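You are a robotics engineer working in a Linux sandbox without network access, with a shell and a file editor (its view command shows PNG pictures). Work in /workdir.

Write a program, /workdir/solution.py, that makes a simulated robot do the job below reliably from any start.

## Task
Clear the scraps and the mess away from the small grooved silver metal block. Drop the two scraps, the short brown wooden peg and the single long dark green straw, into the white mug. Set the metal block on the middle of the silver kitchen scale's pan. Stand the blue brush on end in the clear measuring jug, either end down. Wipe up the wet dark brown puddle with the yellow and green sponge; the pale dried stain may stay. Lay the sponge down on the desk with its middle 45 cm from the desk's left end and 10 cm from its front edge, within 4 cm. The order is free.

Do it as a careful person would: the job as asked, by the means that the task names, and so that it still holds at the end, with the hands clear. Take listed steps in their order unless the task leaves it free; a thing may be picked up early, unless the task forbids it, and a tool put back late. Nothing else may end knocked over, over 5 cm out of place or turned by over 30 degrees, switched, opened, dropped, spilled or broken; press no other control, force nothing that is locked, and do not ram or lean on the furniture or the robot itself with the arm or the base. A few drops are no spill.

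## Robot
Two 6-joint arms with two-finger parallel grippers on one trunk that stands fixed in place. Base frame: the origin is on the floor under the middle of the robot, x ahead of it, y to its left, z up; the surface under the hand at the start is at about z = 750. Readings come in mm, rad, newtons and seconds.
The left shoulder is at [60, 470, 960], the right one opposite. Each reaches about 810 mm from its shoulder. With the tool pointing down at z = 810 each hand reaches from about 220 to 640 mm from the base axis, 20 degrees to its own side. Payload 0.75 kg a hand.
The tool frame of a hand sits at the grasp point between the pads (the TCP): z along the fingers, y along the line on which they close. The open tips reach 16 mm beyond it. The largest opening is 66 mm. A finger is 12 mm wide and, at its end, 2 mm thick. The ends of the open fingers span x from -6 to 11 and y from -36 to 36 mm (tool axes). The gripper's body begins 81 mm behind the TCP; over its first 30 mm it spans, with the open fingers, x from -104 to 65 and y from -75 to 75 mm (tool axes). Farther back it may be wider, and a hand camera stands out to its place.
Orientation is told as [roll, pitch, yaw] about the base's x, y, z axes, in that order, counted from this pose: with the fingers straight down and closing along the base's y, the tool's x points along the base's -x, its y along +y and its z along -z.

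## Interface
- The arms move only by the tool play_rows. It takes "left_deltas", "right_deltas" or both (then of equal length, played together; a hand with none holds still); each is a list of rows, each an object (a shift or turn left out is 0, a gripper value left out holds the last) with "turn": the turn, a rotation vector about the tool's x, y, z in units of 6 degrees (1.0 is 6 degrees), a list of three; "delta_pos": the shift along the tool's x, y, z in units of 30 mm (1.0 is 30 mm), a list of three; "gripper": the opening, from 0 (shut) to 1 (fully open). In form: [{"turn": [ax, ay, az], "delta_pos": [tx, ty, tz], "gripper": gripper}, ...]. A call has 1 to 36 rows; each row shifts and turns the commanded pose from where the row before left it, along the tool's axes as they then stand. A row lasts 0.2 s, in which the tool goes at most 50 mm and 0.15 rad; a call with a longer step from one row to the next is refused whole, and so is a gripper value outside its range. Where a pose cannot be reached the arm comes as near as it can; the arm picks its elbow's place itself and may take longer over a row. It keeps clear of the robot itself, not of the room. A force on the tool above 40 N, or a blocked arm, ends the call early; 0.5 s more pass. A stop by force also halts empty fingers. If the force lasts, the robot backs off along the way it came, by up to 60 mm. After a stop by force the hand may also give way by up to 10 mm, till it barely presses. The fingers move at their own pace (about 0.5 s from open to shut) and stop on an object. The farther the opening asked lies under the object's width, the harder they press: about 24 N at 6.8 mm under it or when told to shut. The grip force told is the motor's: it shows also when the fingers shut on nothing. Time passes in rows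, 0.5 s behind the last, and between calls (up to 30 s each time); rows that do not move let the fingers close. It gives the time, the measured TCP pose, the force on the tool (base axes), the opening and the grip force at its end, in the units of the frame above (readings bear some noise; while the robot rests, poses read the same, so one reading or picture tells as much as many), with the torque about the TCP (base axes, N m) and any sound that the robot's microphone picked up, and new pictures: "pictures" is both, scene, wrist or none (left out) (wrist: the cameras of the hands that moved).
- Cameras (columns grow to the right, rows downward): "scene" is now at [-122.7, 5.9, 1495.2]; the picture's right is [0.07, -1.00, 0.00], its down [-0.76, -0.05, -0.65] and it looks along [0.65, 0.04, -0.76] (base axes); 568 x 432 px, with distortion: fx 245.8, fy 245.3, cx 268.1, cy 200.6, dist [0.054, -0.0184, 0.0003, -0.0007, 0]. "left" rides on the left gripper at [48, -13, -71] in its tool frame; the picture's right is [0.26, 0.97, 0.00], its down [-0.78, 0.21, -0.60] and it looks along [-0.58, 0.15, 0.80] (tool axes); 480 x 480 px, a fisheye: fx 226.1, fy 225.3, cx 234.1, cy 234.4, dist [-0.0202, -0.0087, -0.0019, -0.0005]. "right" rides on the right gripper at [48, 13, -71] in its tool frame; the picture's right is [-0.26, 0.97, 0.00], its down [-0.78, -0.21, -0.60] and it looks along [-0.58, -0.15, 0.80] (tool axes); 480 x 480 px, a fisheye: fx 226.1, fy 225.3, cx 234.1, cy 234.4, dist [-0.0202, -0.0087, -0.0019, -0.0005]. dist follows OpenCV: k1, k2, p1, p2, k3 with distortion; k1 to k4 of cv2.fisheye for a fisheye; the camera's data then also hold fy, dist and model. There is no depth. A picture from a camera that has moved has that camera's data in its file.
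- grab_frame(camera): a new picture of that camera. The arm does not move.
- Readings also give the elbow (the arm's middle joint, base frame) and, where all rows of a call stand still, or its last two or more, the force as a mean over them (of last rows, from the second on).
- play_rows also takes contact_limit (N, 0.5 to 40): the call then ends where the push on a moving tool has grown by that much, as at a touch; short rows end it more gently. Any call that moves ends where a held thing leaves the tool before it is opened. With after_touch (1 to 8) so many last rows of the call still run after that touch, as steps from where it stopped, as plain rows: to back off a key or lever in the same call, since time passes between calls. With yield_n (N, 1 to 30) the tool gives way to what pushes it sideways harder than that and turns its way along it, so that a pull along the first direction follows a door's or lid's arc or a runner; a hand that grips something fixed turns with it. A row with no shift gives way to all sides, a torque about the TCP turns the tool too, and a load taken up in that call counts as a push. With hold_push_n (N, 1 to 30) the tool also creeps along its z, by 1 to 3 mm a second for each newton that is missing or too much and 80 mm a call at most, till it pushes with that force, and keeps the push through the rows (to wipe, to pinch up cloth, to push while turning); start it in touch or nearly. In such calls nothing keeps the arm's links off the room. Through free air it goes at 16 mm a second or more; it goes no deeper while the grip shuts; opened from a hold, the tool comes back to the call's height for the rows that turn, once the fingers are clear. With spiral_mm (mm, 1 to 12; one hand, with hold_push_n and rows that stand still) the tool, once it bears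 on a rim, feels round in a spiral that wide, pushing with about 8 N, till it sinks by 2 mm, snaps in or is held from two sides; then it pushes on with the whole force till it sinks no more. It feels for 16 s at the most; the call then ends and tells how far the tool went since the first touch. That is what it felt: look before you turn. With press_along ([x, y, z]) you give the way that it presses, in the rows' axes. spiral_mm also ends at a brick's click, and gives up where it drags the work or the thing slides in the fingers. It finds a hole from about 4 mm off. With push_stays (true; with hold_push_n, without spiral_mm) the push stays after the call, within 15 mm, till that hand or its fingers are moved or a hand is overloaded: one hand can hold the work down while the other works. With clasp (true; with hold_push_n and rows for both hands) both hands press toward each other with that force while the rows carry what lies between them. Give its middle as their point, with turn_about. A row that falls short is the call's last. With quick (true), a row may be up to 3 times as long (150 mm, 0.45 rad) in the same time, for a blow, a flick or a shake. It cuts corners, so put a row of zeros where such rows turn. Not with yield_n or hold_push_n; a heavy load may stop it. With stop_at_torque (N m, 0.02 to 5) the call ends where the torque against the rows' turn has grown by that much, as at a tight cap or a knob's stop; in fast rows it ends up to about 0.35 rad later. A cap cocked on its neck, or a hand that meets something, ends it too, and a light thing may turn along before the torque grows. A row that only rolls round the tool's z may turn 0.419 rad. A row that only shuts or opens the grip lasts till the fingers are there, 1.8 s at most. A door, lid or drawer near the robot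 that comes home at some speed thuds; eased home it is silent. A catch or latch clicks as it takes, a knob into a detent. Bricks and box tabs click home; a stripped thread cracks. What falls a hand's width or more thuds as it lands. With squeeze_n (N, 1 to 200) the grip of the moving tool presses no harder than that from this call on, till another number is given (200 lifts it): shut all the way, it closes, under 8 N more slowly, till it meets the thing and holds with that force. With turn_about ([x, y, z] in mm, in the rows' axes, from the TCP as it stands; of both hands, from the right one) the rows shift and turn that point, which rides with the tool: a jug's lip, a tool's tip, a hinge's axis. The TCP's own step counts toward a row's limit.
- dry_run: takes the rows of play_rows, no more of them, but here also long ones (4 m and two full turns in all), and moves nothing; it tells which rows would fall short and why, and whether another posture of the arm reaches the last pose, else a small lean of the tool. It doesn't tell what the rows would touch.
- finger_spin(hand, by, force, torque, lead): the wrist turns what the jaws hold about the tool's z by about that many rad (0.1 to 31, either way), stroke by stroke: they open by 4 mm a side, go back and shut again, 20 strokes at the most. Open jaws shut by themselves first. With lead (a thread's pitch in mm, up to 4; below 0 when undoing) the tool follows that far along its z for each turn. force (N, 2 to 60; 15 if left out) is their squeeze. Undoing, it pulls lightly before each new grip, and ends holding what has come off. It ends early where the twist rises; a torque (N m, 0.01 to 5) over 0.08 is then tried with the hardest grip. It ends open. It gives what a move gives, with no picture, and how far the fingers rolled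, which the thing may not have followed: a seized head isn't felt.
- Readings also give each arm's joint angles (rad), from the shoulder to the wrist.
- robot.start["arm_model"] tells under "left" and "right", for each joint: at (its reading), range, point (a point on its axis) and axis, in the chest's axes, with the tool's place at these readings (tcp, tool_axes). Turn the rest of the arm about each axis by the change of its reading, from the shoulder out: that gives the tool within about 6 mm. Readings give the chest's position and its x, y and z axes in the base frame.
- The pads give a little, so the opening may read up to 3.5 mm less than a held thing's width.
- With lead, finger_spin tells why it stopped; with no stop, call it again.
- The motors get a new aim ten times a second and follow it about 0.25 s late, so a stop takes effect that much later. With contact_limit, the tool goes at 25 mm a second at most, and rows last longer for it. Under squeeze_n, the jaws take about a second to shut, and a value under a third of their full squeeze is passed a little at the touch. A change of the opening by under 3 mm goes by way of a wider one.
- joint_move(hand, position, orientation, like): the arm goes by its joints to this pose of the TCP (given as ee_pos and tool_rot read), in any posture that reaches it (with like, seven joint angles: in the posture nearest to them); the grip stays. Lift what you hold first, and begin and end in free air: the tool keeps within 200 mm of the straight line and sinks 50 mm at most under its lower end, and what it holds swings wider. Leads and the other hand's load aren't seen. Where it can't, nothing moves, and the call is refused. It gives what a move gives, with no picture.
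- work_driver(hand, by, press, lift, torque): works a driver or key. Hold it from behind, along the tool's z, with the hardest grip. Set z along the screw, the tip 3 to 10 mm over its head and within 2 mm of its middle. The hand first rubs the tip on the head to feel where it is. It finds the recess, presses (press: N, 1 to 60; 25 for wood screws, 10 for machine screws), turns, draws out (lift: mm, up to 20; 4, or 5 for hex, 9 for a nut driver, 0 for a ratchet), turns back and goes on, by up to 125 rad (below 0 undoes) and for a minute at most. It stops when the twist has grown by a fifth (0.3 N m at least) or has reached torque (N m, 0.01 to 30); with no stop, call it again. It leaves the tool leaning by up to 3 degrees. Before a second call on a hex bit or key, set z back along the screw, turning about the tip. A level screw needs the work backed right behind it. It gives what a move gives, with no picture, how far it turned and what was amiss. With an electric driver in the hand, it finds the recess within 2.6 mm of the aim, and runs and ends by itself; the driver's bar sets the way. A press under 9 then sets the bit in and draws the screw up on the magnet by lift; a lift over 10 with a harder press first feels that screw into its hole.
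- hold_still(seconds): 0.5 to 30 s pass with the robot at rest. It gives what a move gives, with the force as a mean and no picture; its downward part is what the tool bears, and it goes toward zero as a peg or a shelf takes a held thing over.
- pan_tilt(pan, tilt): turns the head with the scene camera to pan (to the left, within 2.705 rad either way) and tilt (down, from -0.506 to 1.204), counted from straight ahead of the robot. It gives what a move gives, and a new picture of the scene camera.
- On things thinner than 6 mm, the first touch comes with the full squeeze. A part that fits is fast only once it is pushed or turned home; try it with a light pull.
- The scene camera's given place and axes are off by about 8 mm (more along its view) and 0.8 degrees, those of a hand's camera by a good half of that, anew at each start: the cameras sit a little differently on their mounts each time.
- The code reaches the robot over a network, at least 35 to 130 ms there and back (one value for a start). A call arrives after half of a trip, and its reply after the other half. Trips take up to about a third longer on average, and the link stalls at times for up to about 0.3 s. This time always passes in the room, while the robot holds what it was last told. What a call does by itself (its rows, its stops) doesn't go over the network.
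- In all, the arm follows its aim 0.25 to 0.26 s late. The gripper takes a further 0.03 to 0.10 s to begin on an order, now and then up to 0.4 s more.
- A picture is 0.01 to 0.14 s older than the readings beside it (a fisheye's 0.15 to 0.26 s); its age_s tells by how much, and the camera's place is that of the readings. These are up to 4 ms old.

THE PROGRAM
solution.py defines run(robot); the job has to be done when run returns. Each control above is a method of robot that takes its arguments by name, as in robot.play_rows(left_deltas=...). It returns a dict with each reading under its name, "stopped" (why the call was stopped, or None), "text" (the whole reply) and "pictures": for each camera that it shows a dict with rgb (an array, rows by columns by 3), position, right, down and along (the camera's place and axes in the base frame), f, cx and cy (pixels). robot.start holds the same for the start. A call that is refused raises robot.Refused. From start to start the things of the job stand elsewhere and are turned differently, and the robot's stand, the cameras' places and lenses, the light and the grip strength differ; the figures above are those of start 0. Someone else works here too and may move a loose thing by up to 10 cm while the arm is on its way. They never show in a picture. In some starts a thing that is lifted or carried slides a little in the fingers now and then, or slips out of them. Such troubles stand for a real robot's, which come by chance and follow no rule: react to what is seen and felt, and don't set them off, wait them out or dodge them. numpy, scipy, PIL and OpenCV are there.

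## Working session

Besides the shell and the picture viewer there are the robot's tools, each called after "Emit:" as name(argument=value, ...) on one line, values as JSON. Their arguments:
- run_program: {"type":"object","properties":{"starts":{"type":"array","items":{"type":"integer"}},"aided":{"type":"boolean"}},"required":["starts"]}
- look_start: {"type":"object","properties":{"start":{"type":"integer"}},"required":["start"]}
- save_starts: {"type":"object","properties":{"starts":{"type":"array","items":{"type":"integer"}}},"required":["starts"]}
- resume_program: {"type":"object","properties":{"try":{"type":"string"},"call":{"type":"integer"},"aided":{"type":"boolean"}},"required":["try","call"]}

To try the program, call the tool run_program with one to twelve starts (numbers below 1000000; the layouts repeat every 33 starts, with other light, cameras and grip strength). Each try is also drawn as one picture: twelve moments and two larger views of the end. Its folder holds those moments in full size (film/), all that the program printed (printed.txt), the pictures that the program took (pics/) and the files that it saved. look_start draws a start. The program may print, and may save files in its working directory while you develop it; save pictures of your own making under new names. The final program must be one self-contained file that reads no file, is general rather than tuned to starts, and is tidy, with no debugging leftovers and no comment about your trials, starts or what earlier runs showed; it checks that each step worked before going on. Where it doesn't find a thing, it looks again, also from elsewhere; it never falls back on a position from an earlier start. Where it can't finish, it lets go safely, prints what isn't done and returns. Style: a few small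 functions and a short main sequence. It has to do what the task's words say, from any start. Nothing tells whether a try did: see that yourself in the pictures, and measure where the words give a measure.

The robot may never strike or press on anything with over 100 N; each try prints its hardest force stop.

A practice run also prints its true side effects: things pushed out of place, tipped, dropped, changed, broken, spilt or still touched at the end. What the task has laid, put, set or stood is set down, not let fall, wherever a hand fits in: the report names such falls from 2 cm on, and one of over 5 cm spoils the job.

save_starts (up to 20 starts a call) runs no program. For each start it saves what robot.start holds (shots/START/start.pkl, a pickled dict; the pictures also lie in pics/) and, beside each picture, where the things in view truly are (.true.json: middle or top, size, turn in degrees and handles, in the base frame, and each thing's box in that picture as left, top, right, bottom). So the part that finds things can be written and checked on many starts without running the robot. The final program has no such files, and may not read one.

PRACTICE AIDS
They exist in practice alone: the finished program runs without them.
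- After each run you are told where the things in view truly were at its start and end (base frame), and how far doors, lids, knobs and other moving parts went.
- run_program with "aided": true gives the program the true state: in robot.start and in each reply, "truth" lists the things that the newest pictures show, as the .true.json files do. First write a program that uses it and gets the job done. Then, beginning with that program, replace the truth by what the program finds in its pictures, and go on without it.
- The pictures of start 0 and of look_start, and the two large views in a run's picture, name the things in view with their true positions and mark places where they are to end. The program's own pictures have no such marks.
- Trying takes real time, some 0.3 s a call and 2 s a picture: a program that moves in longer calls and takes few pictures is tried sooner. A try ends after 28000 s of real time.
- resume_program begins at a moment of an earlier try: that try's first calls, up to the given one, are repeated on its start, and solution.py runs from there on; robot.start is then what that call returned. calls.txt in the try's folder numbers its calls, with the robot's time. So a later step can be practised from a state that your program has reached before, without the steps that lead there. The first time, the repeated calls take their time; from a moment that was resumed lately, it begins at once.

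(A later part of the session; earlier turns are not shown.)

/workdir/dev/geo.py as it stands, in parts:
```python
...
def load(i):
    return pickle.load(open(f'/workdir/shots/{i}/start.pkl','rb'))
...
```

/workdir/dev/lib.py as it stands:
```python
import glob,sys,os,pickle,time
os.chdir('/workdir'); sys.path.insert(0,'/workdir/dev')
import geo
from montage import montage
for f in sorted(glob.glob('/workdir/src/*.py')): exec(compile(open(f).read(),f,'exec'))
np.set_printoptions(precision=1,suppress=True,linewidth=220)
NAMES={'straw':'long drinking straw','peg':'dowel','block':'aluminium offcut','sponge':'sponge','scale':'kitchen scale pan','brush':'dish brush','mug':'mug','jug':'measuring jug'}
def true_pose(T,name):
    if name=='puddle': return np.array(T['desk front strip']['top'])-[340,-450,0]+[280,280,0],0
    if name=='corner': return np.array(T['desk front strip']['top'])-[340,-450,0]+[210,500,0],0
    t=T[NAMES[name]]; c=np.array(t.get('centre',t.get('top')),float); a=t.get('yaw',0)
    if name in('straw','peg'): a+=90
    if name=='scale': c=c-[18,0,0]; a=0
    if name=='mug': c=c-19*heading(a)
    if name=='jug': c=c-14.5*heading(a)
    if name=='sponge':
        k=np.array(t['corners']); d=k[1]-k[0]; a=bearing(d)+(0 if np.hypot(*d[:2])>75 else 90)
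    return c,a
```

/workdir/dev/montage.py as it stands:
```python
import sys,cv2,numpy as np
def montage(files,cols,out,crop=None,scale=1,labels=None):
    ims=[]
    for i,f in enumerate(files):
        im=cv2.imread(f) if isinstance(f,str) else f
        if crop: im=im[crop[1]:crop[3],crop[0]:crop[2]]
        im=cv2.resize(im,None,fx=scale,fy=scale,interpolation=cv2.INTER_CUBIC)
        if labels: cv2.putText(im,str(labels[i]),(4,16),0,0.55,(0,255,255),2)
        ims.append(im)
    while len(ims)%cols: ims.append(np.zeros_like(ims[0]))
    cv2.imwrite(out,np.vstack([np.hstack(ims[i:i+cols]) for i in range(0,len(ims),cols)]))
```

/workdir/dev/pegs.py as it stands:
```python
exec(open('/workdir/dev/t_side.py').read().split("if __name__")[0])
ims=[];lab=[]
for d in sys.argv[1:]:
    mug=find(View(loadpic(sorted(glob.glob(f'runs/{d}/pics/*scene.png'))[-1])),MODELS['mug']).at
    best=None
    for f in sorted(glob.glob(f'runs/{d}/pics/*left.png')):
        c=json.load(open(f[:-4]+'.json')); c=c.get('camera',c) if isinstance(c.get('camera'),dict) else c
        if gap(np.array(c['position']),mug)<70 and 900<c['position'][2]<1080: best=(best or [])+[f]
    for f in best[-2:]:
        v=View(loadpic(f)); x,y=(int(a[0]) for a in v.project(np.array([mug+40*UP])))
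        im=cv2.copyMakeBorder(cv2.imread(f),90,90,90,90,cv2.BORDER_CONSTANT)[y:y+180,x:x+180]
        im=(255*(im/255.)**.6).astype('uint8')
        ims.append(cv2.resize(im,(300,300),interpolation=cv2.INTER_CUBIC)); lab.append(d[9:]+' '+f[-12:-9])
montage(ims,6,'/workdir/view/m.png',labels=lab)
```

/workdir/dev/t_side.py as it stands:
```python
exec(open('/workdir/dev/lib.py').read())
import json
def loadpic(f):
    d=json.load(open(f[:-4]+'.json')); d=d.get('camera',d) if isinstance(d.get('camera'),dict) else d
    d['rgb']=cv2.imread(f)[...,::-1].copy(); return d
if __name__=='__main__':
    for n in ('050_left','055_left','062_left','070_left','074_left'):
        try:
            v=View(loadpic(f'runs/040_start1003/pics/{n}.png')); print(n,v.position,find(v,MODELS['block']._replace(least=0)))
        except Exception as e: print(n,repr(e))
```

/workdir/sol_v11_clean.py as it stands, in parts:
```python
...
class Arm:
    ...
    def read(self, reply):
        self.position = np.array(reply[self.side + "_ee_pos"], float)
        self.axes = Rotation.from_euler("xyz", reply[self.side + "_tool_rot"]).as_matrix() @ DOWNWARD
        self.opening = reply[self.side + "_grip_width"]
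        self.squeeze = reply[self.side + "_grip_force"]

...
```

View /workdir/view/m.png

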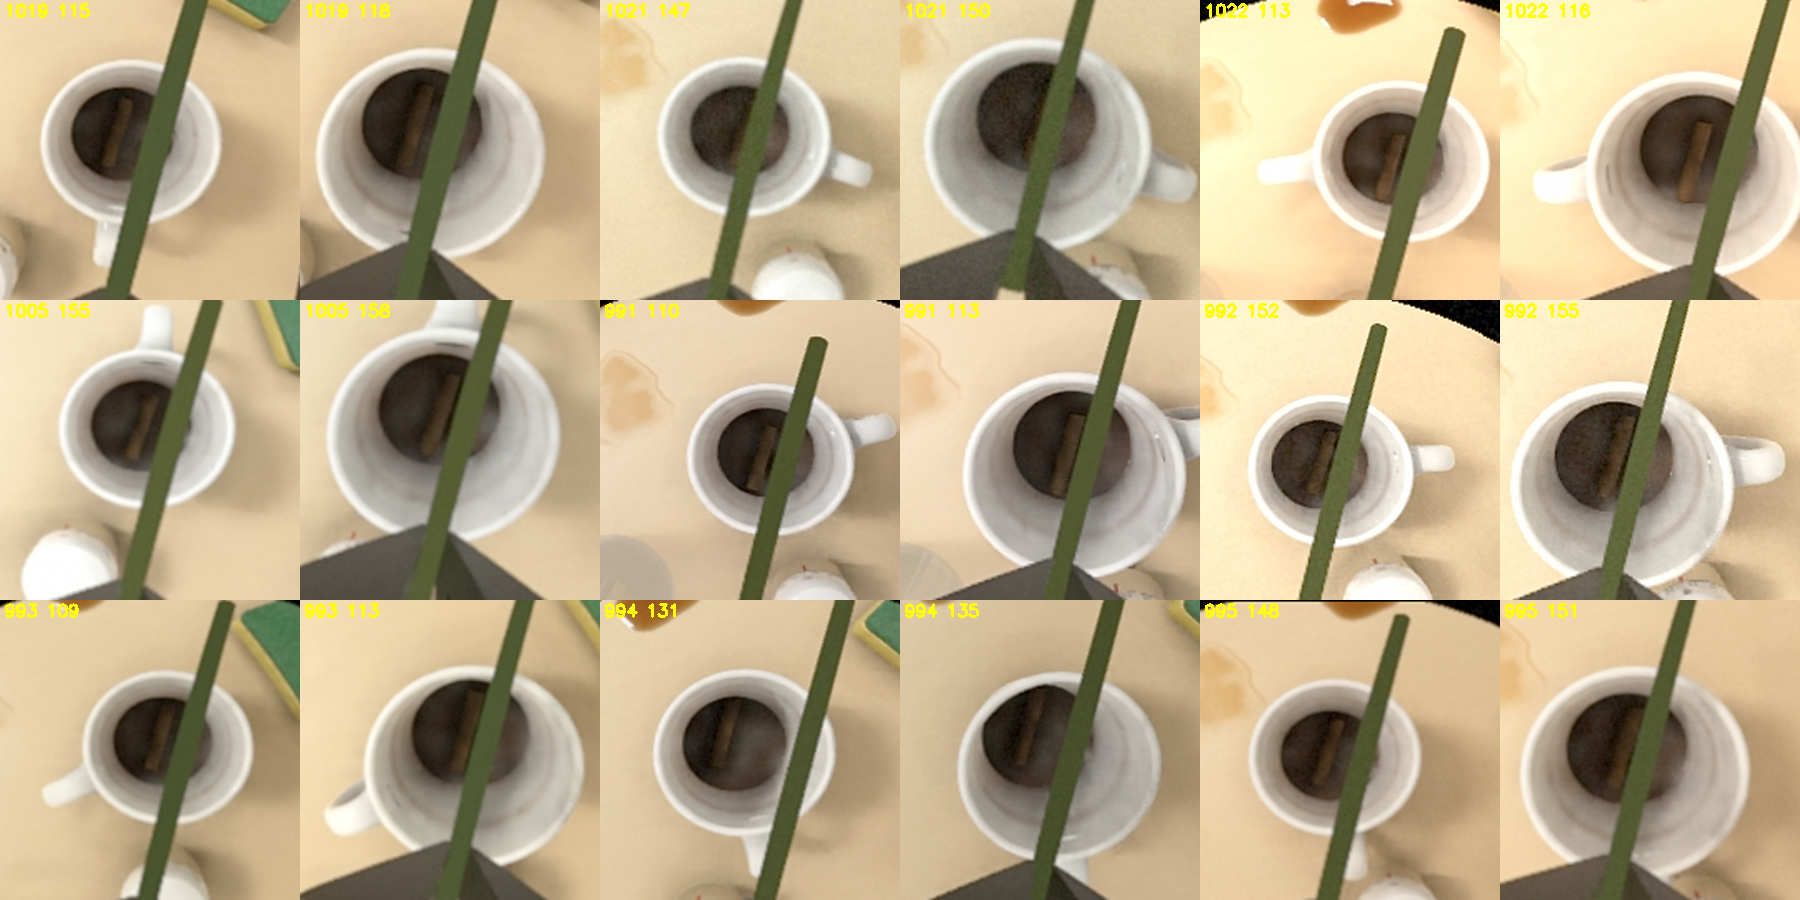

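View /workdir/runs/052_start992/film.png

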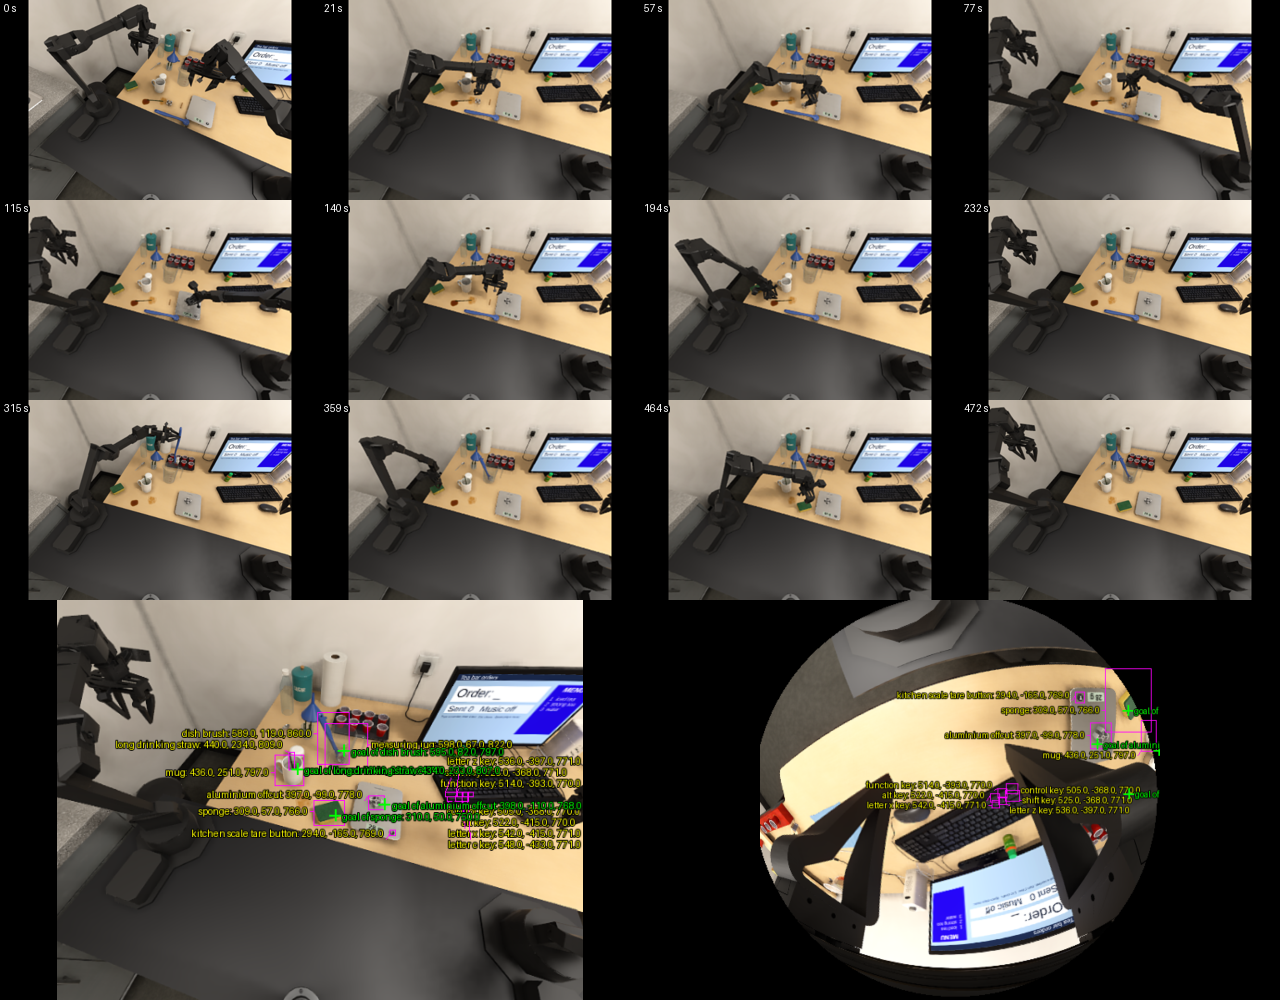

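Emit:
run_program(starts=[996,997,998,999,1002])

```text
start 996: the program ran to its end; ended at 433 s after 242 calls; force stops 0; side effects: none; picture: runs/053_start996/film.png
truly, at the start (base frame, mm): dowel middle [364.0, 25.0, 754.0], turned -90.0 degrees; mug middle [531.0, 363.0, 797.0], turned -63.0 degrees; long drinking straw middle [319.0, 218.0, 753.0], turned 20.0 degrees; aluminium offcut middle [419.0, 106.0, 760.0], turned 75.0 degrees; kitchen scale pan top [398.0, -110.0, 768.0], turned -90.0 degrees; dish brush middle [240.0, 60.0, 770.0], turned -90.0 degrees; measuring jug middle [573.0, 95.0, 822.0], turned 32.0 degrees; sponge middle [292.0, 420.0, 766.0]; desk front strip top [340.0, -450.0, 750.0], turned -90.0 degrees; function key middle [514.0, -392.0, 770.0], slid to -0.0 (shut 0.0, open 3.0); alt key middle [522.0, -415.0, 770.0], slid to -0.0 (shut 0.0, open 3.0); dial middle [540.0, 250.0, 798.0], turned to 0.0 degrees (shut 0.0, open 355.0); control key middle [505.0, -368.0, 770.0], slid to -0.0 (shut 0.0, open 3.0)
truly, at the end (base frame, mm): mug middle [531.0, 363.0, 797.0], turned -63.0 degrees; long drinking straw middle [528.0, 372.0, 810.0], turned 54.0 degrees; aluminium offcut middle [409.0, -112.0, 778.0], turned 127.0 degrees; kitchen scale pan top [398.0, -110.0, 768.0], turned -90.0 degrees; dish brush middle [566.0, 128.0, 870.0], turned -97.0 degrees; measuring jug middle [573.0, 94.0, 822.0], turned 31.0 degrees; sponge middle [285.0, 62.0, 766.0]; desk front strip top [340.0, -450.0, 750.0], turned -90.0 degrees; control key middle [505.0, -368.0, 770.0], slid to -0.0 (shut 0.0, open 3.0); function key middle [514.0, -392.0, 770.0], slid to -0.0 (shut 0.0, open 3.0); alt key middle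 [522.0, -415.0, 770.0], slid to -0.0 (shut 0.0, open 3.0); kitchen scale tare button middle [294.0, -165.0, 769.0], slid to -0.0 (shut 0.0, open 2.0); shift key middle [525.0, -368.0, 771.0], slid to -0.0 (shut 0.0, open 3.0); letter z key middle [536.0, -397.0, 771.0], slid to -0.0 (shut 0.0, open 3.0); letter x key middle [542.0, -415.0, 771.0], slid to -0.0 (shut 0.0, open 3.0); letter c key middle [548.0, -433.0, 771.0], slid to -0.0 (shut 0.0, open 3.0)
truly, parts that move: function key slides from 0 (shut) to 3 (open) mm: -0 at the start, -0 to -0 on the way, -0 at the end; alt key slides from 0 (shut) to 3 (open) mm: -0 at the start, -0 to -0 on the way, -0 at the end; dial turns from 0 (shut) to 355 (open) degrees: 0 at the start, 0 to 0 on the way, 0 at the end; control key slides from 0 (shut) to 3 (open) mm: -0 at the start, -0 to -0 on the way, -0 at the end; shift key slides from 0 (shut) to 3 (open) mm: -0 at the start, -0 to -0 on the way, -0 at the end; kitchen scale tare button slides from 0 (shut) to 2 (open) mm: -0 at the start, -0 to -0 on the way, -0 at the end; letter z key slides from 0 (shut) to 3 (open) mm: -0 at the start, -0 to -0 on the way, -0 at the end; letter x key slides from 0 (shut) to 3 (open) mm: -0 at the start, -0 to -0 on the way, -0 at the end
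All done.

start 997: the program ran to its end; ended at 503 s after 279 calls; force stops 0; side effects: jug was pushed out of place; picture: runs/053_start997/film.png
truly, at the start (base frame, mm): dowel middle [364.0, 75.0, 754.0], turned -90.0 degrees; mug middle [440.0, 338.0, 797.0], turned 90.0 degrees; long drinking straw middle [319.0, 268.0, 753.0], turned 20.0 degrees; aluminium offcut middle [374.0, 156.0, 760.0], turned -36.0 degrees; kitchen scale pan top [398.0, -60.0, 768.0], turned -90.0 degrees; dish brush middle [240.0, 110.0, 770.0], turned -90.0 degrees; measuring jug middle [595.0, 103.0, 822.0], turned 104.0 degrees; sponge middle [472.0, 483.0, 766.0]; desk front strip top [340.0, -400.0, 750.0], turned -90.0 degrees; dial middle [540.0, 300.0, 798.0], turned to 0.0 degrees (shut 0.0, open 355.0)
truly, at the end (base frame, mm): mug middle [440.0, 338.0, 797.0], turned 90.0 degrees; long drinking straw middle [447.0, 321.0, 809.0], turned 59.0 degrees; aluminium offcut middle [397.0, -59.0, 778.0], turned -138.0 degrees; kitchen scale pan top [398.0, -61.0, 768.0], turned -90.0 degrees; dish brush middle [643.0, -11.0, 865.0], turned -152.0 degrees; measuring jug middle [613.0, 5.0, 822.0], turned 86.0 degrees; sponge middle [319.0, 106.0, 766.0]; desk front strip top [340.0, -400.0, 750.0], turned -90.0 degrees; function key middle [514.0, -342.0, 770.0], slid to -0.0 (shut 0.0, open 3.0); alt key middle [522.0, -365.0, 770.0], slid to -0.0 (shut 0.0, open 3.0); control key middle [505.0, -318.0, 770.0], slid to -0.0 (shut 0.0, open 3.0); space key middle [548.0, -438.0, 770.0], slid to -0.0 (shut 0.0, open 3.0); computer mouse middle [510.0, -595.0, 769.0], turned -174.0 degrees; letter z key middle [536.0, -347.0, 771.0], slid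 to -0.0 (shut 0.0, open 3.0); letter x key middle [542.0, -365.0, 771.0], slid to -0.0 (shut 0.0, open 3.0); shift key middle [525.0, -318.0, 771.0], slid to -0.0 (shut 0.0, open 3.0)
truly, parts that move: dial turns from 0 (shut) to 355 (open) degrees: 0 at the start, 0 to 0.3 on the way, 0.3 at the end; function key slides from 0 (shut) to 3 (open) mm: -0 at the start, -0 to -0 on the way, -0 at the end; alt key slides from 0 (shut) to 3 (open) mm: -0 at the start, -0 to -0 on the way, -0 at the end; control key slides from 0 (shut) to 3 (open) mm: -0 at the start, -0 to -0 on the way, -0 at the end; space key slides from 0 (shut) to 3 (open) mm: -0 at the start, -0 to -0 on the way, -0 at the end; letter z key slides from 0 (shut) to 3 (open) mm: -0 at the start, -0 to -0 on the way, -0 at the end; letter x key slides from 0 (shut) to 3 (open) mm: -0 at the start, -0 to -0 on the way, -0 at the end; kitchen scale tare button slides from 0 (shut) to 2 (open) mm: -0 at the start, -0 to -0 on the way, -0 at the end
the left arm was stopped in row 1 (left hand): the held thing left the tool; the commanded pose is now the measured one
the left hand's camera does not show the thing where it was
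All done.

start 998: the program ran to its end; ended at 691 s after 378 calls; force stops 0; side effects: none; picture: runs/053_start998/film.png
truly, at the start (base frame, mm): dowel middle [364.0, 25.0, 754.0], turned -90.0 degrees; mug middle [425.0, 244.0, 797.0], turned -177.0 degrees; long drinking straw middle [319.0, 218.0, 753.0], turned 20.0 degrees; aluminium offcut middle [363.0, 77.0, 760.0], turned -146.0 degrees; kitchen scale pan top [398.0, -110.0, 768.0], turned -90.0 degrees; dish brush middle [240.0, 60.0, 770.0], turned -90.0 degrees; measuring jug middle [493.0, 91.0, 822.0], turned -106.0 degrees; sponge middle [488.0, 364.0, 766.0]; desk front strip top [340.0, -450.0, 750.0], turned -90.0 degrees; kitchen scale tare button middle [294.0, -165.0, 769.0], slid to -0.0 (shut 0.0, open 2.0); kitchen scale middle [380.0, -110.0, 759.0], turned -90.0 degrees; dial middle [540.0, 250.0, 798.0], turned to 0.0 degrees (shut 0.0, open 355.0); kitchen timer middle [540.0, 250.0, 767.0], turned -90.0 degrees; short stirring straw middle [688.0, 262.0, 794.0], turned -90.0 degrees; teaspoon middle [680.0, 380.0, 757.0], turned -20.0 degrees; short stirring straw middle [688.0, 238.0, 794.0], turned -90.0 degrees
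truly, at the end (base frame, mm): mug middle [425.0, 244.0, 797.0], turned -177.0 degrees; long drinking straw middle [448.0, 227.0, 814.0], turned 120.0 degrees; aluminium offcut middle [402.0, -99.0, 778.0], turned 48.0 degrees; kitchen scale pan top [398.0, -110.0, 768.0], turned -90.0 degrees; dish brush middle [472.0, 150.0, 867.0], turned -115.0 degrees; measuring jug middle [455.0, 90.0, 822.0], turned -104.0 degrees; sponge middle [293.0, 51.0, 766.0]; desk front strip top [340.0, -450.0, 750.0], turned -90.0 degrees; control key middle [505.0, -368.0, 770.0], slid to -0.0 (shut 0.0, open 3.0); function key middle [514.0, -393.0, 770.0], slid to -0.0 (shut 0.0, open 3.0); alt key middle [522.0, -415.0, 770.0], slid to -0.0 (shut 0.0, open 3.0); shift key middle [525.0, -368.0, 771.0], slid to -0.0 (shut 0.0, open 3.0); letter z key middle [536.0, -397.0, 771.0], slid to -0.0 (shut 0.0, open 3.0); kitchen scale tare button middle [294.0, -165.0, 769.0], slid to -0.0 (shut 0.0, open 2.0); letter x key middle [542.0, -415.0, 771.0], slid to -0.0 (shut 0.0, open 3.0); letter c key middle [548.0, -433.0, 771.0], slid to -0.0 (shut 0.0, open 3.0)
truly, parts that move: kitchen scale tare button slides from 0 (shut) to 2 (open) mm: -0 at the start, -0 to -0 on the way, -0 at the end; dial turns from 0 (shut) to 355 (open) degrees: 0 at the start, 0 to 0 on the way, 0 at the end; control key slides from 0 (shut) to 3 (open) mm: -0 at the start, -0 to -0 on the way, -0 at the end; function key slides from 0 (shut) to 3 (open) mm: -0 at the start, -0 to -0 on the way, -0 at the end; alt key slides from 0 (shut) to 3 (open) mm: -0 at the start, -0 to -0 on the way, -0 at the end; shift key slides from 0 (shut) to 3 (open) mm: -0 at the start, -0 to -0 on the way, -0 at the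 end; letter z key slides from 0 (shut) to 3 (open) mm: -0 at the start, -0 to -0 on the way, -0 at the end; letter x key slides from 0 (shut) to 3 (open) mm: -0 at the start, -0 to -0 on the way, -0 at the end
the left arm was stopped in row 10 (left hand): the held thing left the tool; the commanded pose is now the measured one
the left hand's camera does not show the thing where it was
All done.

start 999: the program ran to its end; ended at 382 s after 210 calls; force stops 0; side effects: none; picture: runs/053_start999/film.png
truly, at the start (base frame, mm): dowel middle [364.0, 25.0, 754.0], turned -90.0 degrees; mug middle [428.0, 266.0, 797.0], turned 1.0 degrees; long drinking straw middle [319.0, 218.0, 753.0], turned 20.0 degrees; aluminium offcut middle [428.0, 27.0, 760.0], turned 71.0 degrees; kitchen scale pan top [398.0, -110.0, 768.0], turned -90.0 degrees; dish brush middle [240.0, 60.0, 770.0], turned -90.0 degrees; measuring jug middle [560.0, 104.0, 822.0], turned 175.0 degrees; sponge middle [300.0, 458.0, 766.0]; desk front strip top [340.0, -450.0, 750.0], turned -90.0 degrees; kitchen scale tare button middle [294.0, -165.0, 769.0], slid to -0.0 (shut 0.0, open 2.0); kitchen scale middle [380.0, -110.0, 759.0], turned -90.0 degrees; dial middle [540.0, 250.0, 798.0], turned to 0.0 degrees (shut 0.0, open 355.0); kitchen timer middle [540.0, 250.0, 767.0], turned -90.0 degrees; short stirring straw middle [688.0, 262.0, 794.0], turned -90.0 degrees; short stirring straw middle [688.0, 238.0, 794.0], turned -90.0 degrees
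truly, at the end (base frame, mm): mug middle [428.0, 266.0, 797.0], turned 1.0 degrees; long drinking straw middle [403.0, 266.0, 809.0], turned 109.0 degrees; aluminium offcut middle [403.0, -100.0, 778.0], turned 68.0 degrees; kitchen scale pan top [398.0, -110.0, 768.0], turned -90.0 degrees; dish brush middle [561.0, 141.0, 869.0], turned -71.0 degrees; measuring jug middle [560.0, 104.0, 822.0], turned 175.0 degrees; sponge middle [312.0, 57.0, 766.0]; desk front strip top [340.0, -450.0, 750.0], turned -90.0 degrees; control key middle [505.0, -368.0, 770.0], slid to -0.0 (shut 0.0, open 3.0); function key middle [514.0, -393.0, 770.0], slid to -0.0 (shut 0.0, open 3.0); alt key middle [522.0, -415.0, 770.0], slid to -0.0 (shut 0.0, open 3.0); kitchen scale tare button middle [294.0, -165.0, 769.0], slid to -0.0 (shut 0.0, open 2.0); shift key middle [525.0, -368.0, 771.0], slid to -0.0 (shut 0.0, open 3.0); letter z key middle [536.0, -397.0, 771.0], slid to -0.0 (shut 0.0, open 3.0); letter x key middle [542.0, -415.0, 771.0], slid to -0.0 (shut 0.0, open 3.0); letter c key middle [548.0, -433.0, 771.0], slid to -0.0 (shut 0.0, open 3.0)
truly, parts that move: kitchen scale tare button slides from 0 (shut) to 2 (open) mm: -0 at the start, -0 to -0 on the way, -0 at the end; dial turns from 0 (shut) to 355 (open) degrees: 0 at the start, 0 to 0 on the way, 0 at the end; control key slides from 0 (shut) to 3 (open) mm: -0 at the start, -0 to -0 on the way, -0 at the end; function key slides from 0 (shut) to 3 (open) mm: -0 at the start, -0 to -0 on the way, -0 at the end; alt key slides from 0 (shut) to 3 (open) mm: -0 at the start, -0 to -0 on the way, -0 at the end; shift key slides from 0 (shut) to 3 (open) mm: -0 at the start, -0 to -0 on the way, -0 at the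 end; letter x key slides from 0 (shut) to 3 (open) mm: -0 at the start, -0 to -0 on the way, -0 at the end; space key slides from 0 (shut) to 3 (open) mm: -0 at the start, -0 to -0 on the way, -0 at the end
All done.

start 1002: the program ran to its end; ended at 477 s after 277 calls; force stops 0; side effects: none; picture: runs/053_start1002/film.png
truly, at the start (base frame, mm): dowel middle [364.0, -25.0, 754.0], turned -90.0 degrees; mug middle [505.0, 297.0, 797.0], turned -164.0 degrees; long drinking straw middle [319.0, 168.0, 753.0], turned 20.0 degrees; aluminium offcut middle [370.0, 53.0, 760.0], turned 39.0 degrees; kitchen scale pan top [398.0, -160.0, 768.0], turned -90.0 degrees; dish brush middle [240.0, 10.0, 770.0], turned -90.0 degrees; measuring jug middle [524.0, 65.0, 822.0], turned 177.0 degrees; sponge middle [333.0, 397.0, 766.0]; desk front strip top [340.0, -500.0, 750.0], turned -90.0 degrees; kitchen scale middle [380.0, -160.0, 759.0], turned -90.0 degrees; kitchen scale tare button middle [294.0, -215.0, 769.0], slid to -0.0 (shut 0.0, open 2.0); dial middle [540.0, 200.0, 798.0], turned to 0.0 degrees (shut 0.0, open 355.0); kitchen timer middle [540.0, 200.0, 767.0], turned -90.0 degrees
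truly, at the end (base frame, mm): mug middle [505.0, 297.0, 797.0], turned -164.0 degrees; aluminium offcut middle [400.0, -150.0, 778.0], turned 36.0 degrees; kitchen scale pan top [398.0, -160.0, 768.0], turned -90.0 degrees; dish brush middle [522.0, 96.0, 866.0], turned -67.0 degrees; measuring jug middle [524.0, 65.0, 822.0], turned 177.0 degrees; sponge middle [312.0, 5.0, 766.0]; desk front strip top [340.0, -500.0, 750.0], turned -90.0 degrees; kitchen scale tare button middle [294.0, -215.0, 769.0], slid to -0.0 (shut 0.0, open 2.0); control key middle [505.0, -418.0, 770.0], slid to -0.0 (shut 0.0, open 3.0); function key middle [514.0, -442.0, 770.0], slid to -0.0 (shut 0.0, open 3.0); alt key middle [522.0, -465.0, 770.0], slid to -0.0 (shut 0.0, open 3.0); shift key middle [525.0, -418.0, 771.0], slid to -0.0 (shut 0.0, open 3.0); letter z key middle [536.0, -447.0, 771.0], slid to -0.0 (shut 0.0, open 3.0); letter x key middle [542.0, -465.0, 771.0], slid to -0.0 (shut 0.0, open 3.0); caps lock key middle [542.0, -408.0, 772.0], slid to -0.0 (shut 0.0, open 3.0); letter c key middle [548.0, -483.0, 771.0], slid to -0.0 (shut 0.0, open 3.0)
truly, parts that move: kitchen scale tare button slides from 0 (shut) to 2 (open) mm: -0 at the start, -0 to -0 on the way, -0 at the end; dial turns from 0 (shut) to 355 (open) degrees: 0 at the start, 0 to 0 on the way, 0 at the end; control key slides from 0 (shut) to 3 (open) mm: -0 at the start, -0 to -0 on the way, -0 at the end; function key slides from 0 (shut) to 3 (open) mm: -0 at the start, -0 to -0 on the way, -0 at the end; alt key slides from 0 (shut) to 3 (open) mm: -0 at the start, -0 to -0 on the way, -0 at the end; shift key slides from 0 (shut) to 3 (open) mm: -0 at the start, -0 to -0 on the way, -0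 at the end; letter z key slides from 0 (shut) to 3 (open) mm: -0 at the start, -0 to -0 on the way, -0 at the end; letter x key slides from 0 (shut) to 3 (open) mm: -0 at the start, -0 to -0 on the way, -0 at the end
the right arm was stopped in row 5 (right hand): the held thing left the tool; the commanded pose is now the measured one
the fingers missed the peg
the left arm does not get to its aim
All done.
```

```bash
cd /workdir; python dev/pegs.py 053_start996 053_start997 053_start998 053_start999 053_start1002; cp view/m.png view/pegs.png; python - <<'EOF'
import glob,cv2,sys,os
sys.path.insert(0,'dev')
from montage import montage
ds=[f'053_start{n}' for n in (996,997,998,999,1002)]
ims=[]
for d in ds:
    f=sorted(glob.glob(f'runs/{d}/pics/*scene.png'))[-1]
    im=cv2.imread(f); ims.append(cv2.resize(im[95:275,160:400],(600,450),interpolation=cv2.INTER_CUBIC))
montage(ims,3,'view/ends.png',labels=ds)
fs=sorted(glob.glob('runs/053_start997/pics/*scene.png'))[1:]
montage([cv2.resize(cv2.imread(f)[70:270,170:420],(450,360),interpolation=cv2.INTER_CUBIC) for f in fs],4,'view/j.png',labels=[f[-13:] for f in fs])
EOF
ls runs/053_start997/pics | grep png | tr '\n' ' '; grep -n "pan_tilt" runs/053_start997/calls.txt | tr '\n' ';'
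```

```text
000_left.png 000_right.png 000_scene.png 003_scene.png 010_left.png 013_left.png 017_left.png 047_scene.png 054_right.png 057_right.png 091_scene.png 097_left.png 100_left.png 114_left.png 118_left.png 126_scene.png 131_left.png 134_left.png 148_left.png 151_left.png 160_scene.png 166_left.png 169_left.png 185_scene.png 190_left.png 194_left.png 197_scene.png 202_left.png 205_left.png 222_scene.png 223_left.png 227_scene.png 237_scene.png 242_left.png 245_left.png 292_scene.png 309_left.png 311_left.png 314_left.png 316_left.png 318_scene.png 3:3 5.5 s pan_tilt;38:38 64.1 s pan_tilt;73:73 120.9 s pan_tilt;103:103 167.3 s pan_tilt;133:133 222.2 s pan_tilt;156:156 258.8 s pan_tilt;167:167 279.6 s pan_tilt;190:190 323.5 s pan_tilt;195:195 328.4 s pan_tilt;204:204 349.5 s pan_tilt;254:254 469.2 s pan_tilt;279:279 503.1 s pan_tilt;
```

View /workdir/view/ends.png

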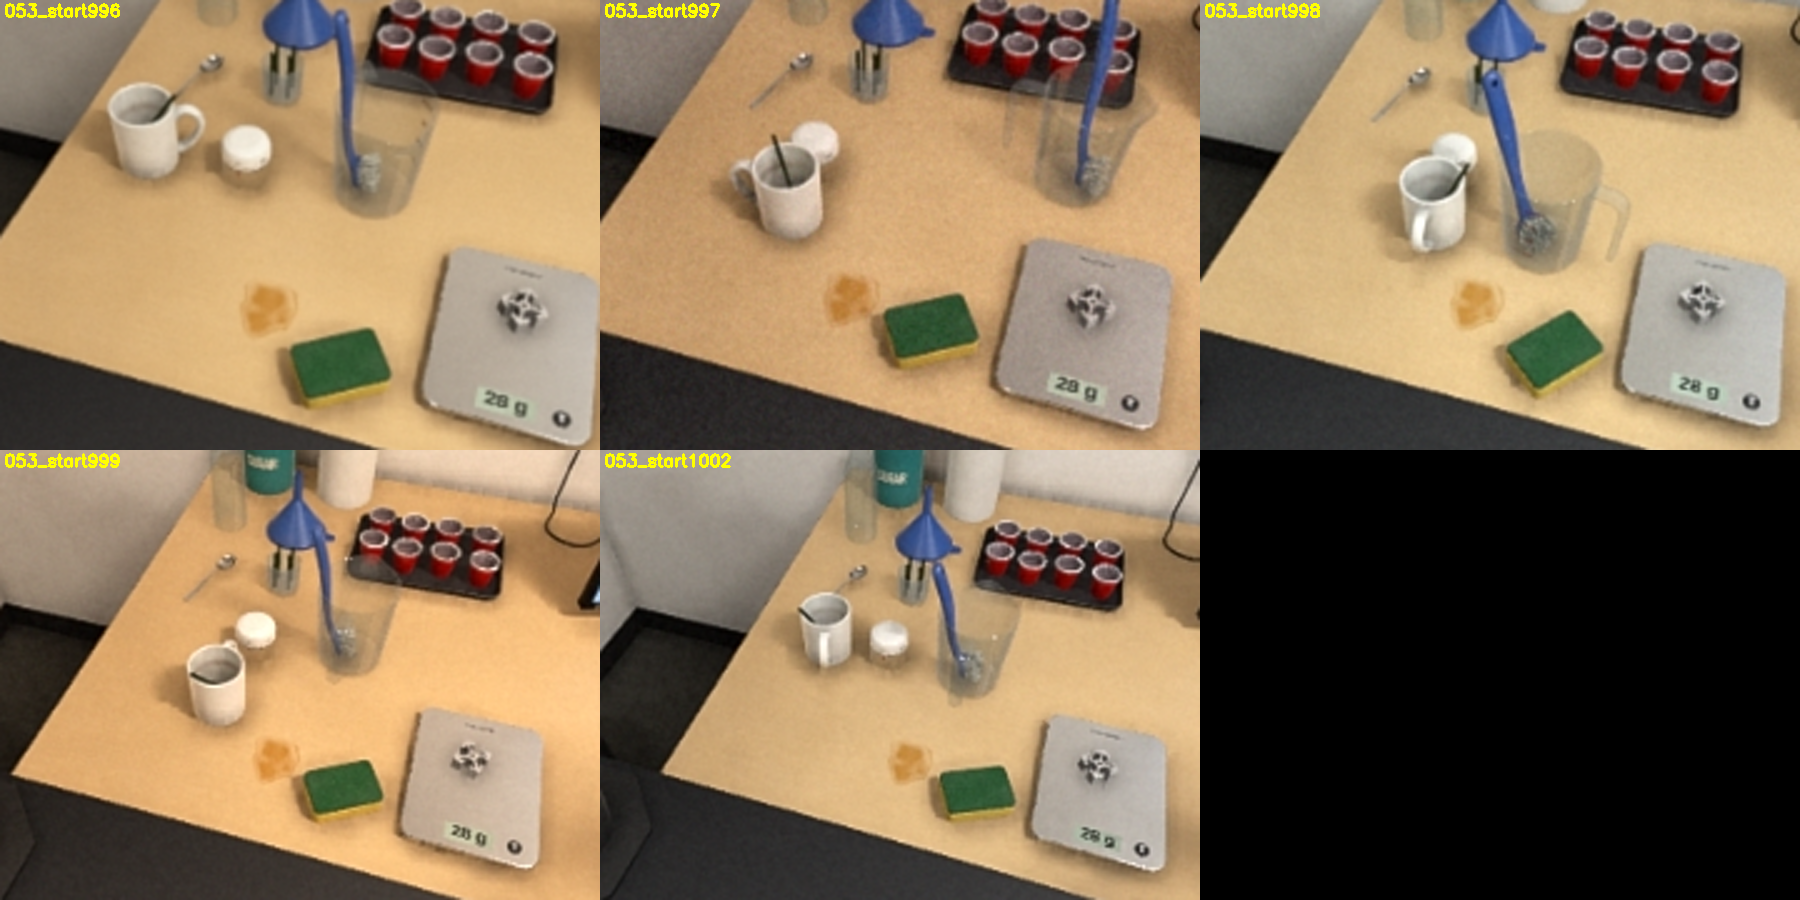

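View /workdir/view/pegs.png

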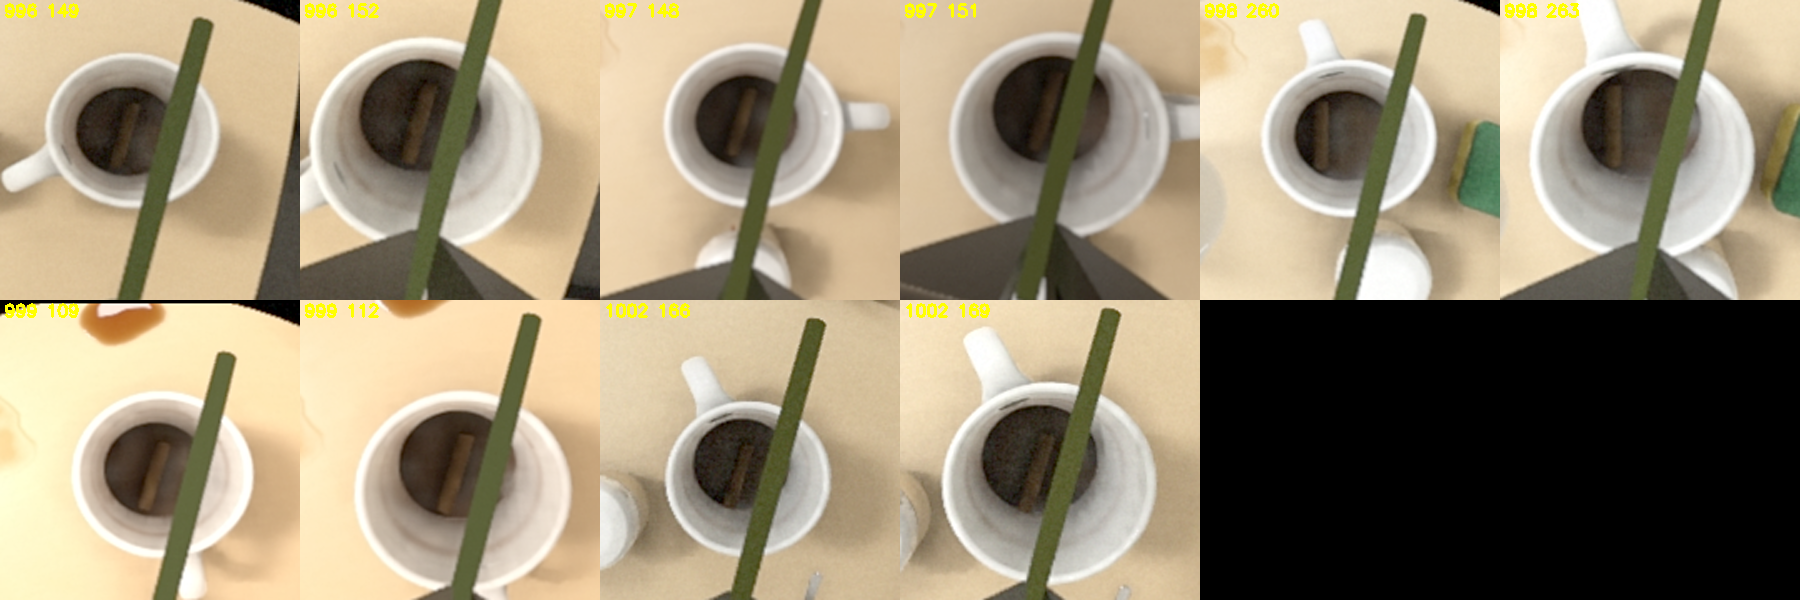

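View /workdir/view/j.png

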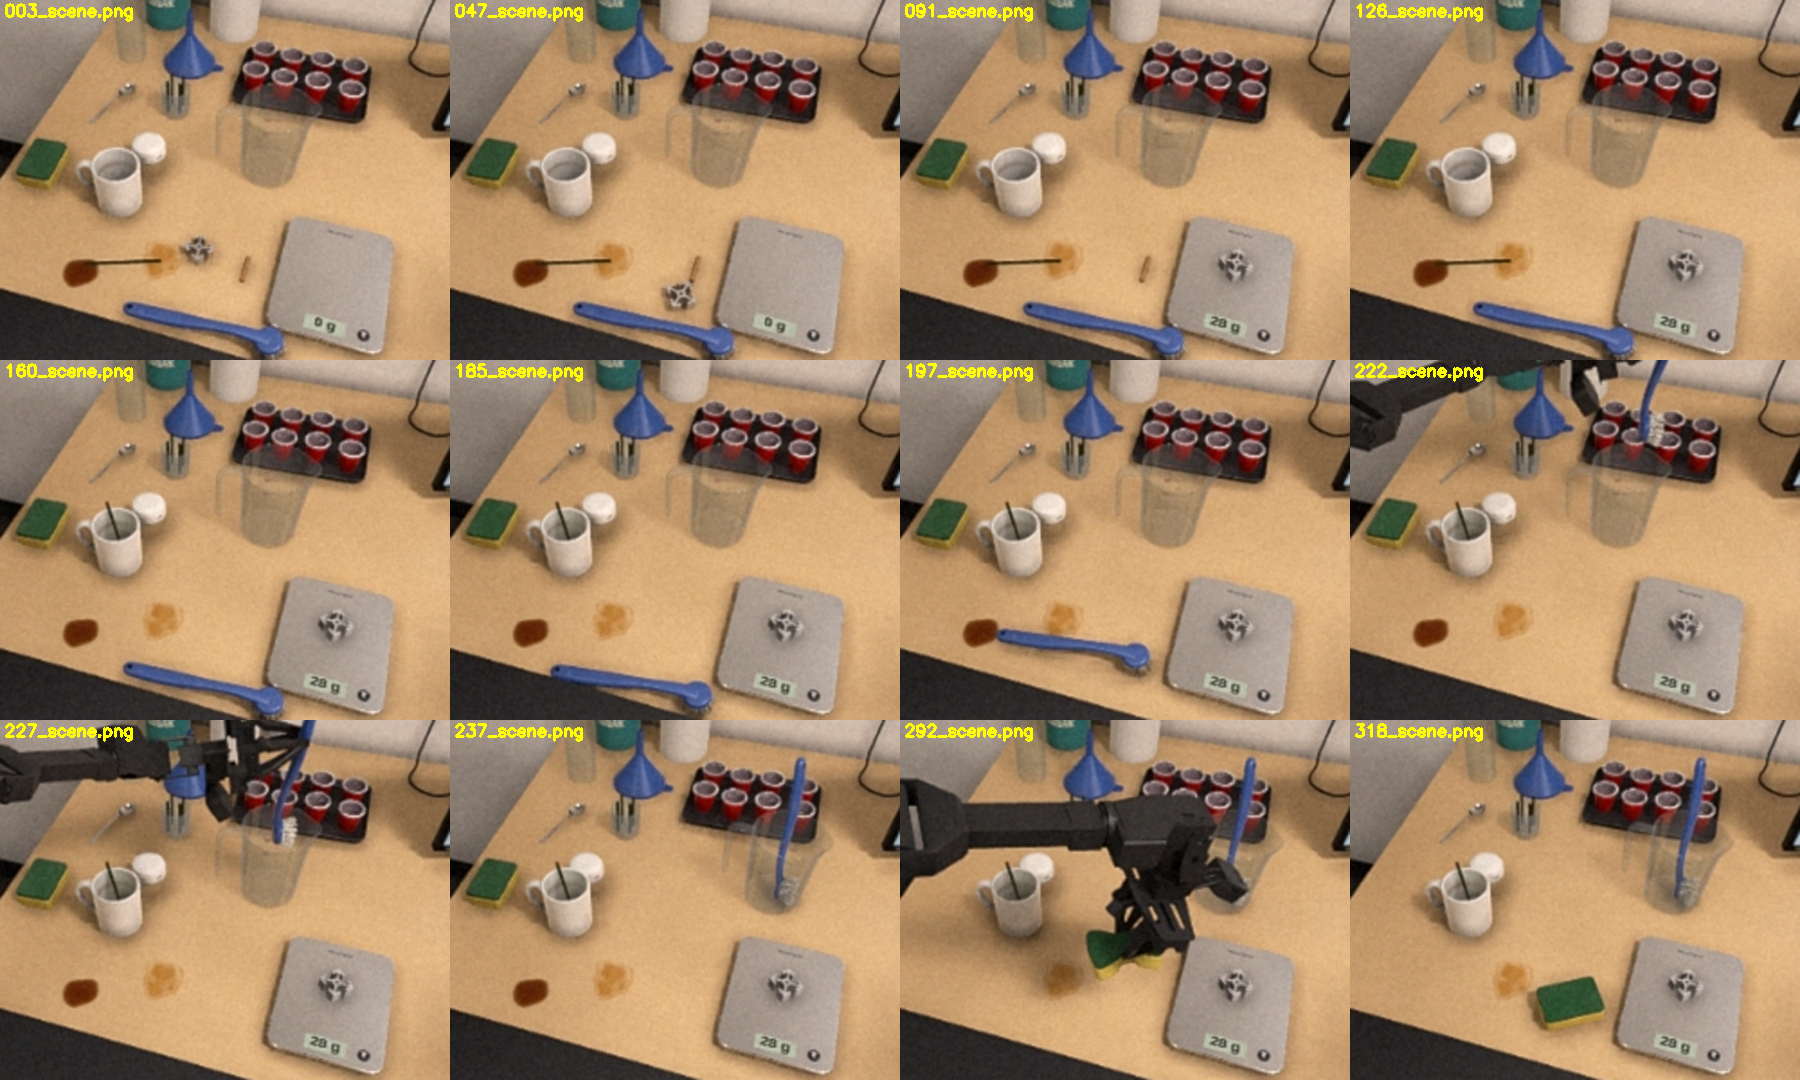

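```bash
cd /workdir; ls runs/053_start997/film; sed -n '178,205p' runs/053_start997/calls.txt | tr '\n' ';'; cat > dev/t997.py <<'EOF'
exec(open('/workdir/dev/t_side.py').read().split("if __name__")[0])
for d in ['053_start997','053_start996','052_start995','052_start992','052_start993','050_start1021','053_start999']:
    for f in sorted(glob.glob(f'runs/{d}/pics/*left.png')):
        c=json.load(open(f[:-4]+'.json')); c=c.get('camera',c) if isinstance(c.get('camera'),dict) else c
        if c['position'][2]>1120 and not f.endswith('000_left.png'): print(f[5:],np.array(c['position']),np.round(c['along'],2)*100)
EOF
python dev/t997.py; python - <<'EOF'
import cv2,sys
sys.path.insert(0,'dev')
from montage import montage
d='runs/053_start997/pics/'
ims=[cv2.resize(cv2.imread(d+n)[20:220,200:400],(600,600),interpolation=cv2.INTER_CUBIC) for n in ('222_scene.png','227_scene.png')]+[cv2.resize(cv2.imread(d+'223_left.png'),(600,600))]
montage(ims,3,'view/m.png',labels=['222','227','223'])
EOF
```

```text
00_0s.png
01_36s.png
02_63s.png
03_94s.png
04_120s.png
05_163s.png
06_199s.png
07_273s.png
08_324s.png
09_409s.png
10_469s.png
11_503s.png
178 297.4 s play_rows;179 300.0 s play_rows;180 302.6 s play_rows;181 303.4 s play_rows;182 304.2 s play_rows;183 305.0 s play_rows;184 306.4 s play_rows;185 308.9 s play_rows;186 316.1 s play_rows;187 317.4 s play_rows;188 321.4 s play_rows;189 322.4 s play_rows;190 323.5 s pan_tilt;191 323.7 s grab_frame;192 324.9 s play_rows;193 325.9 s play_rows;194 327.3 s play_rows;195 328.4 s pan_tilt;196 330.0 s play_rows;197 331.5 s play_rows;198 334.1 s play_rows;199 336.7 s play_rows;200 338.1 s play_rows;201 341.1 s play_rows;202 342.8 s play_rows;203 348.4 s play_rows;204 349.5 s pan_tilt;205 356.9 s play_rows;053_start997/pics/223_left.png [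 616.8  164.3 1158.3] [ 16. -89. -43.]
053_start996/pics/189_left.png [ 589.2  141.7 1188.3] [ -5. -70. -71.]
052_start995/pics/189_left.png [ 611.   181.2 1180.7] [ -4. -75. -66.]
052_start992/pics/217_left.png [ 594.8  142.7 1186.3] [ -3. -76. -64.]
052_start993/pics/154_left.png [ 607.9  137.  1204.8] [ 18. -63. -76.]
050_start1021/pics/187_left.png [ 617.6  160.6 1181.6] [ 11. -76. -64.]
053_start999/pics/150_left.png [ 593.1  162.9 1191.2] [ -3. -71. -71.]
```

View /workdir/view/m.png

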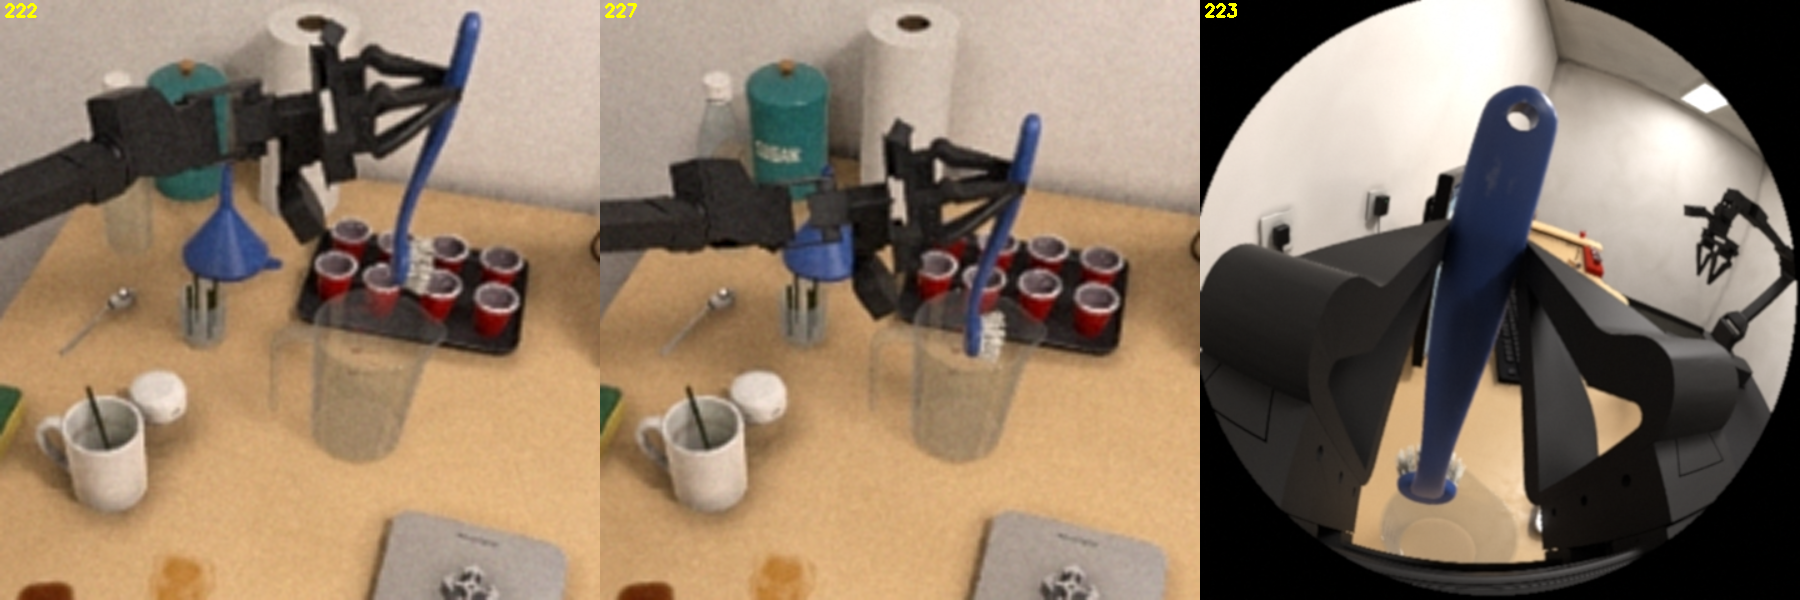

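```bash
cd /workdir; cmp solution.py sol_v11_clean.py && echo "same as tested"; python -m py_compile solution.py && echo compiles; grep -nE "open\(|pickle|truth|imwrite|note\(" solution.py; grep -nE "^(import|from) " solution.py
```

```text
same as tested
compiles
6:from collections import namedtuple
7:from copy import copy
8:from functools import partial
10:import cv2
11:import numpy as np
12:from scipy import ndimage
13:from scipy.spatial.transform import Rotation
```

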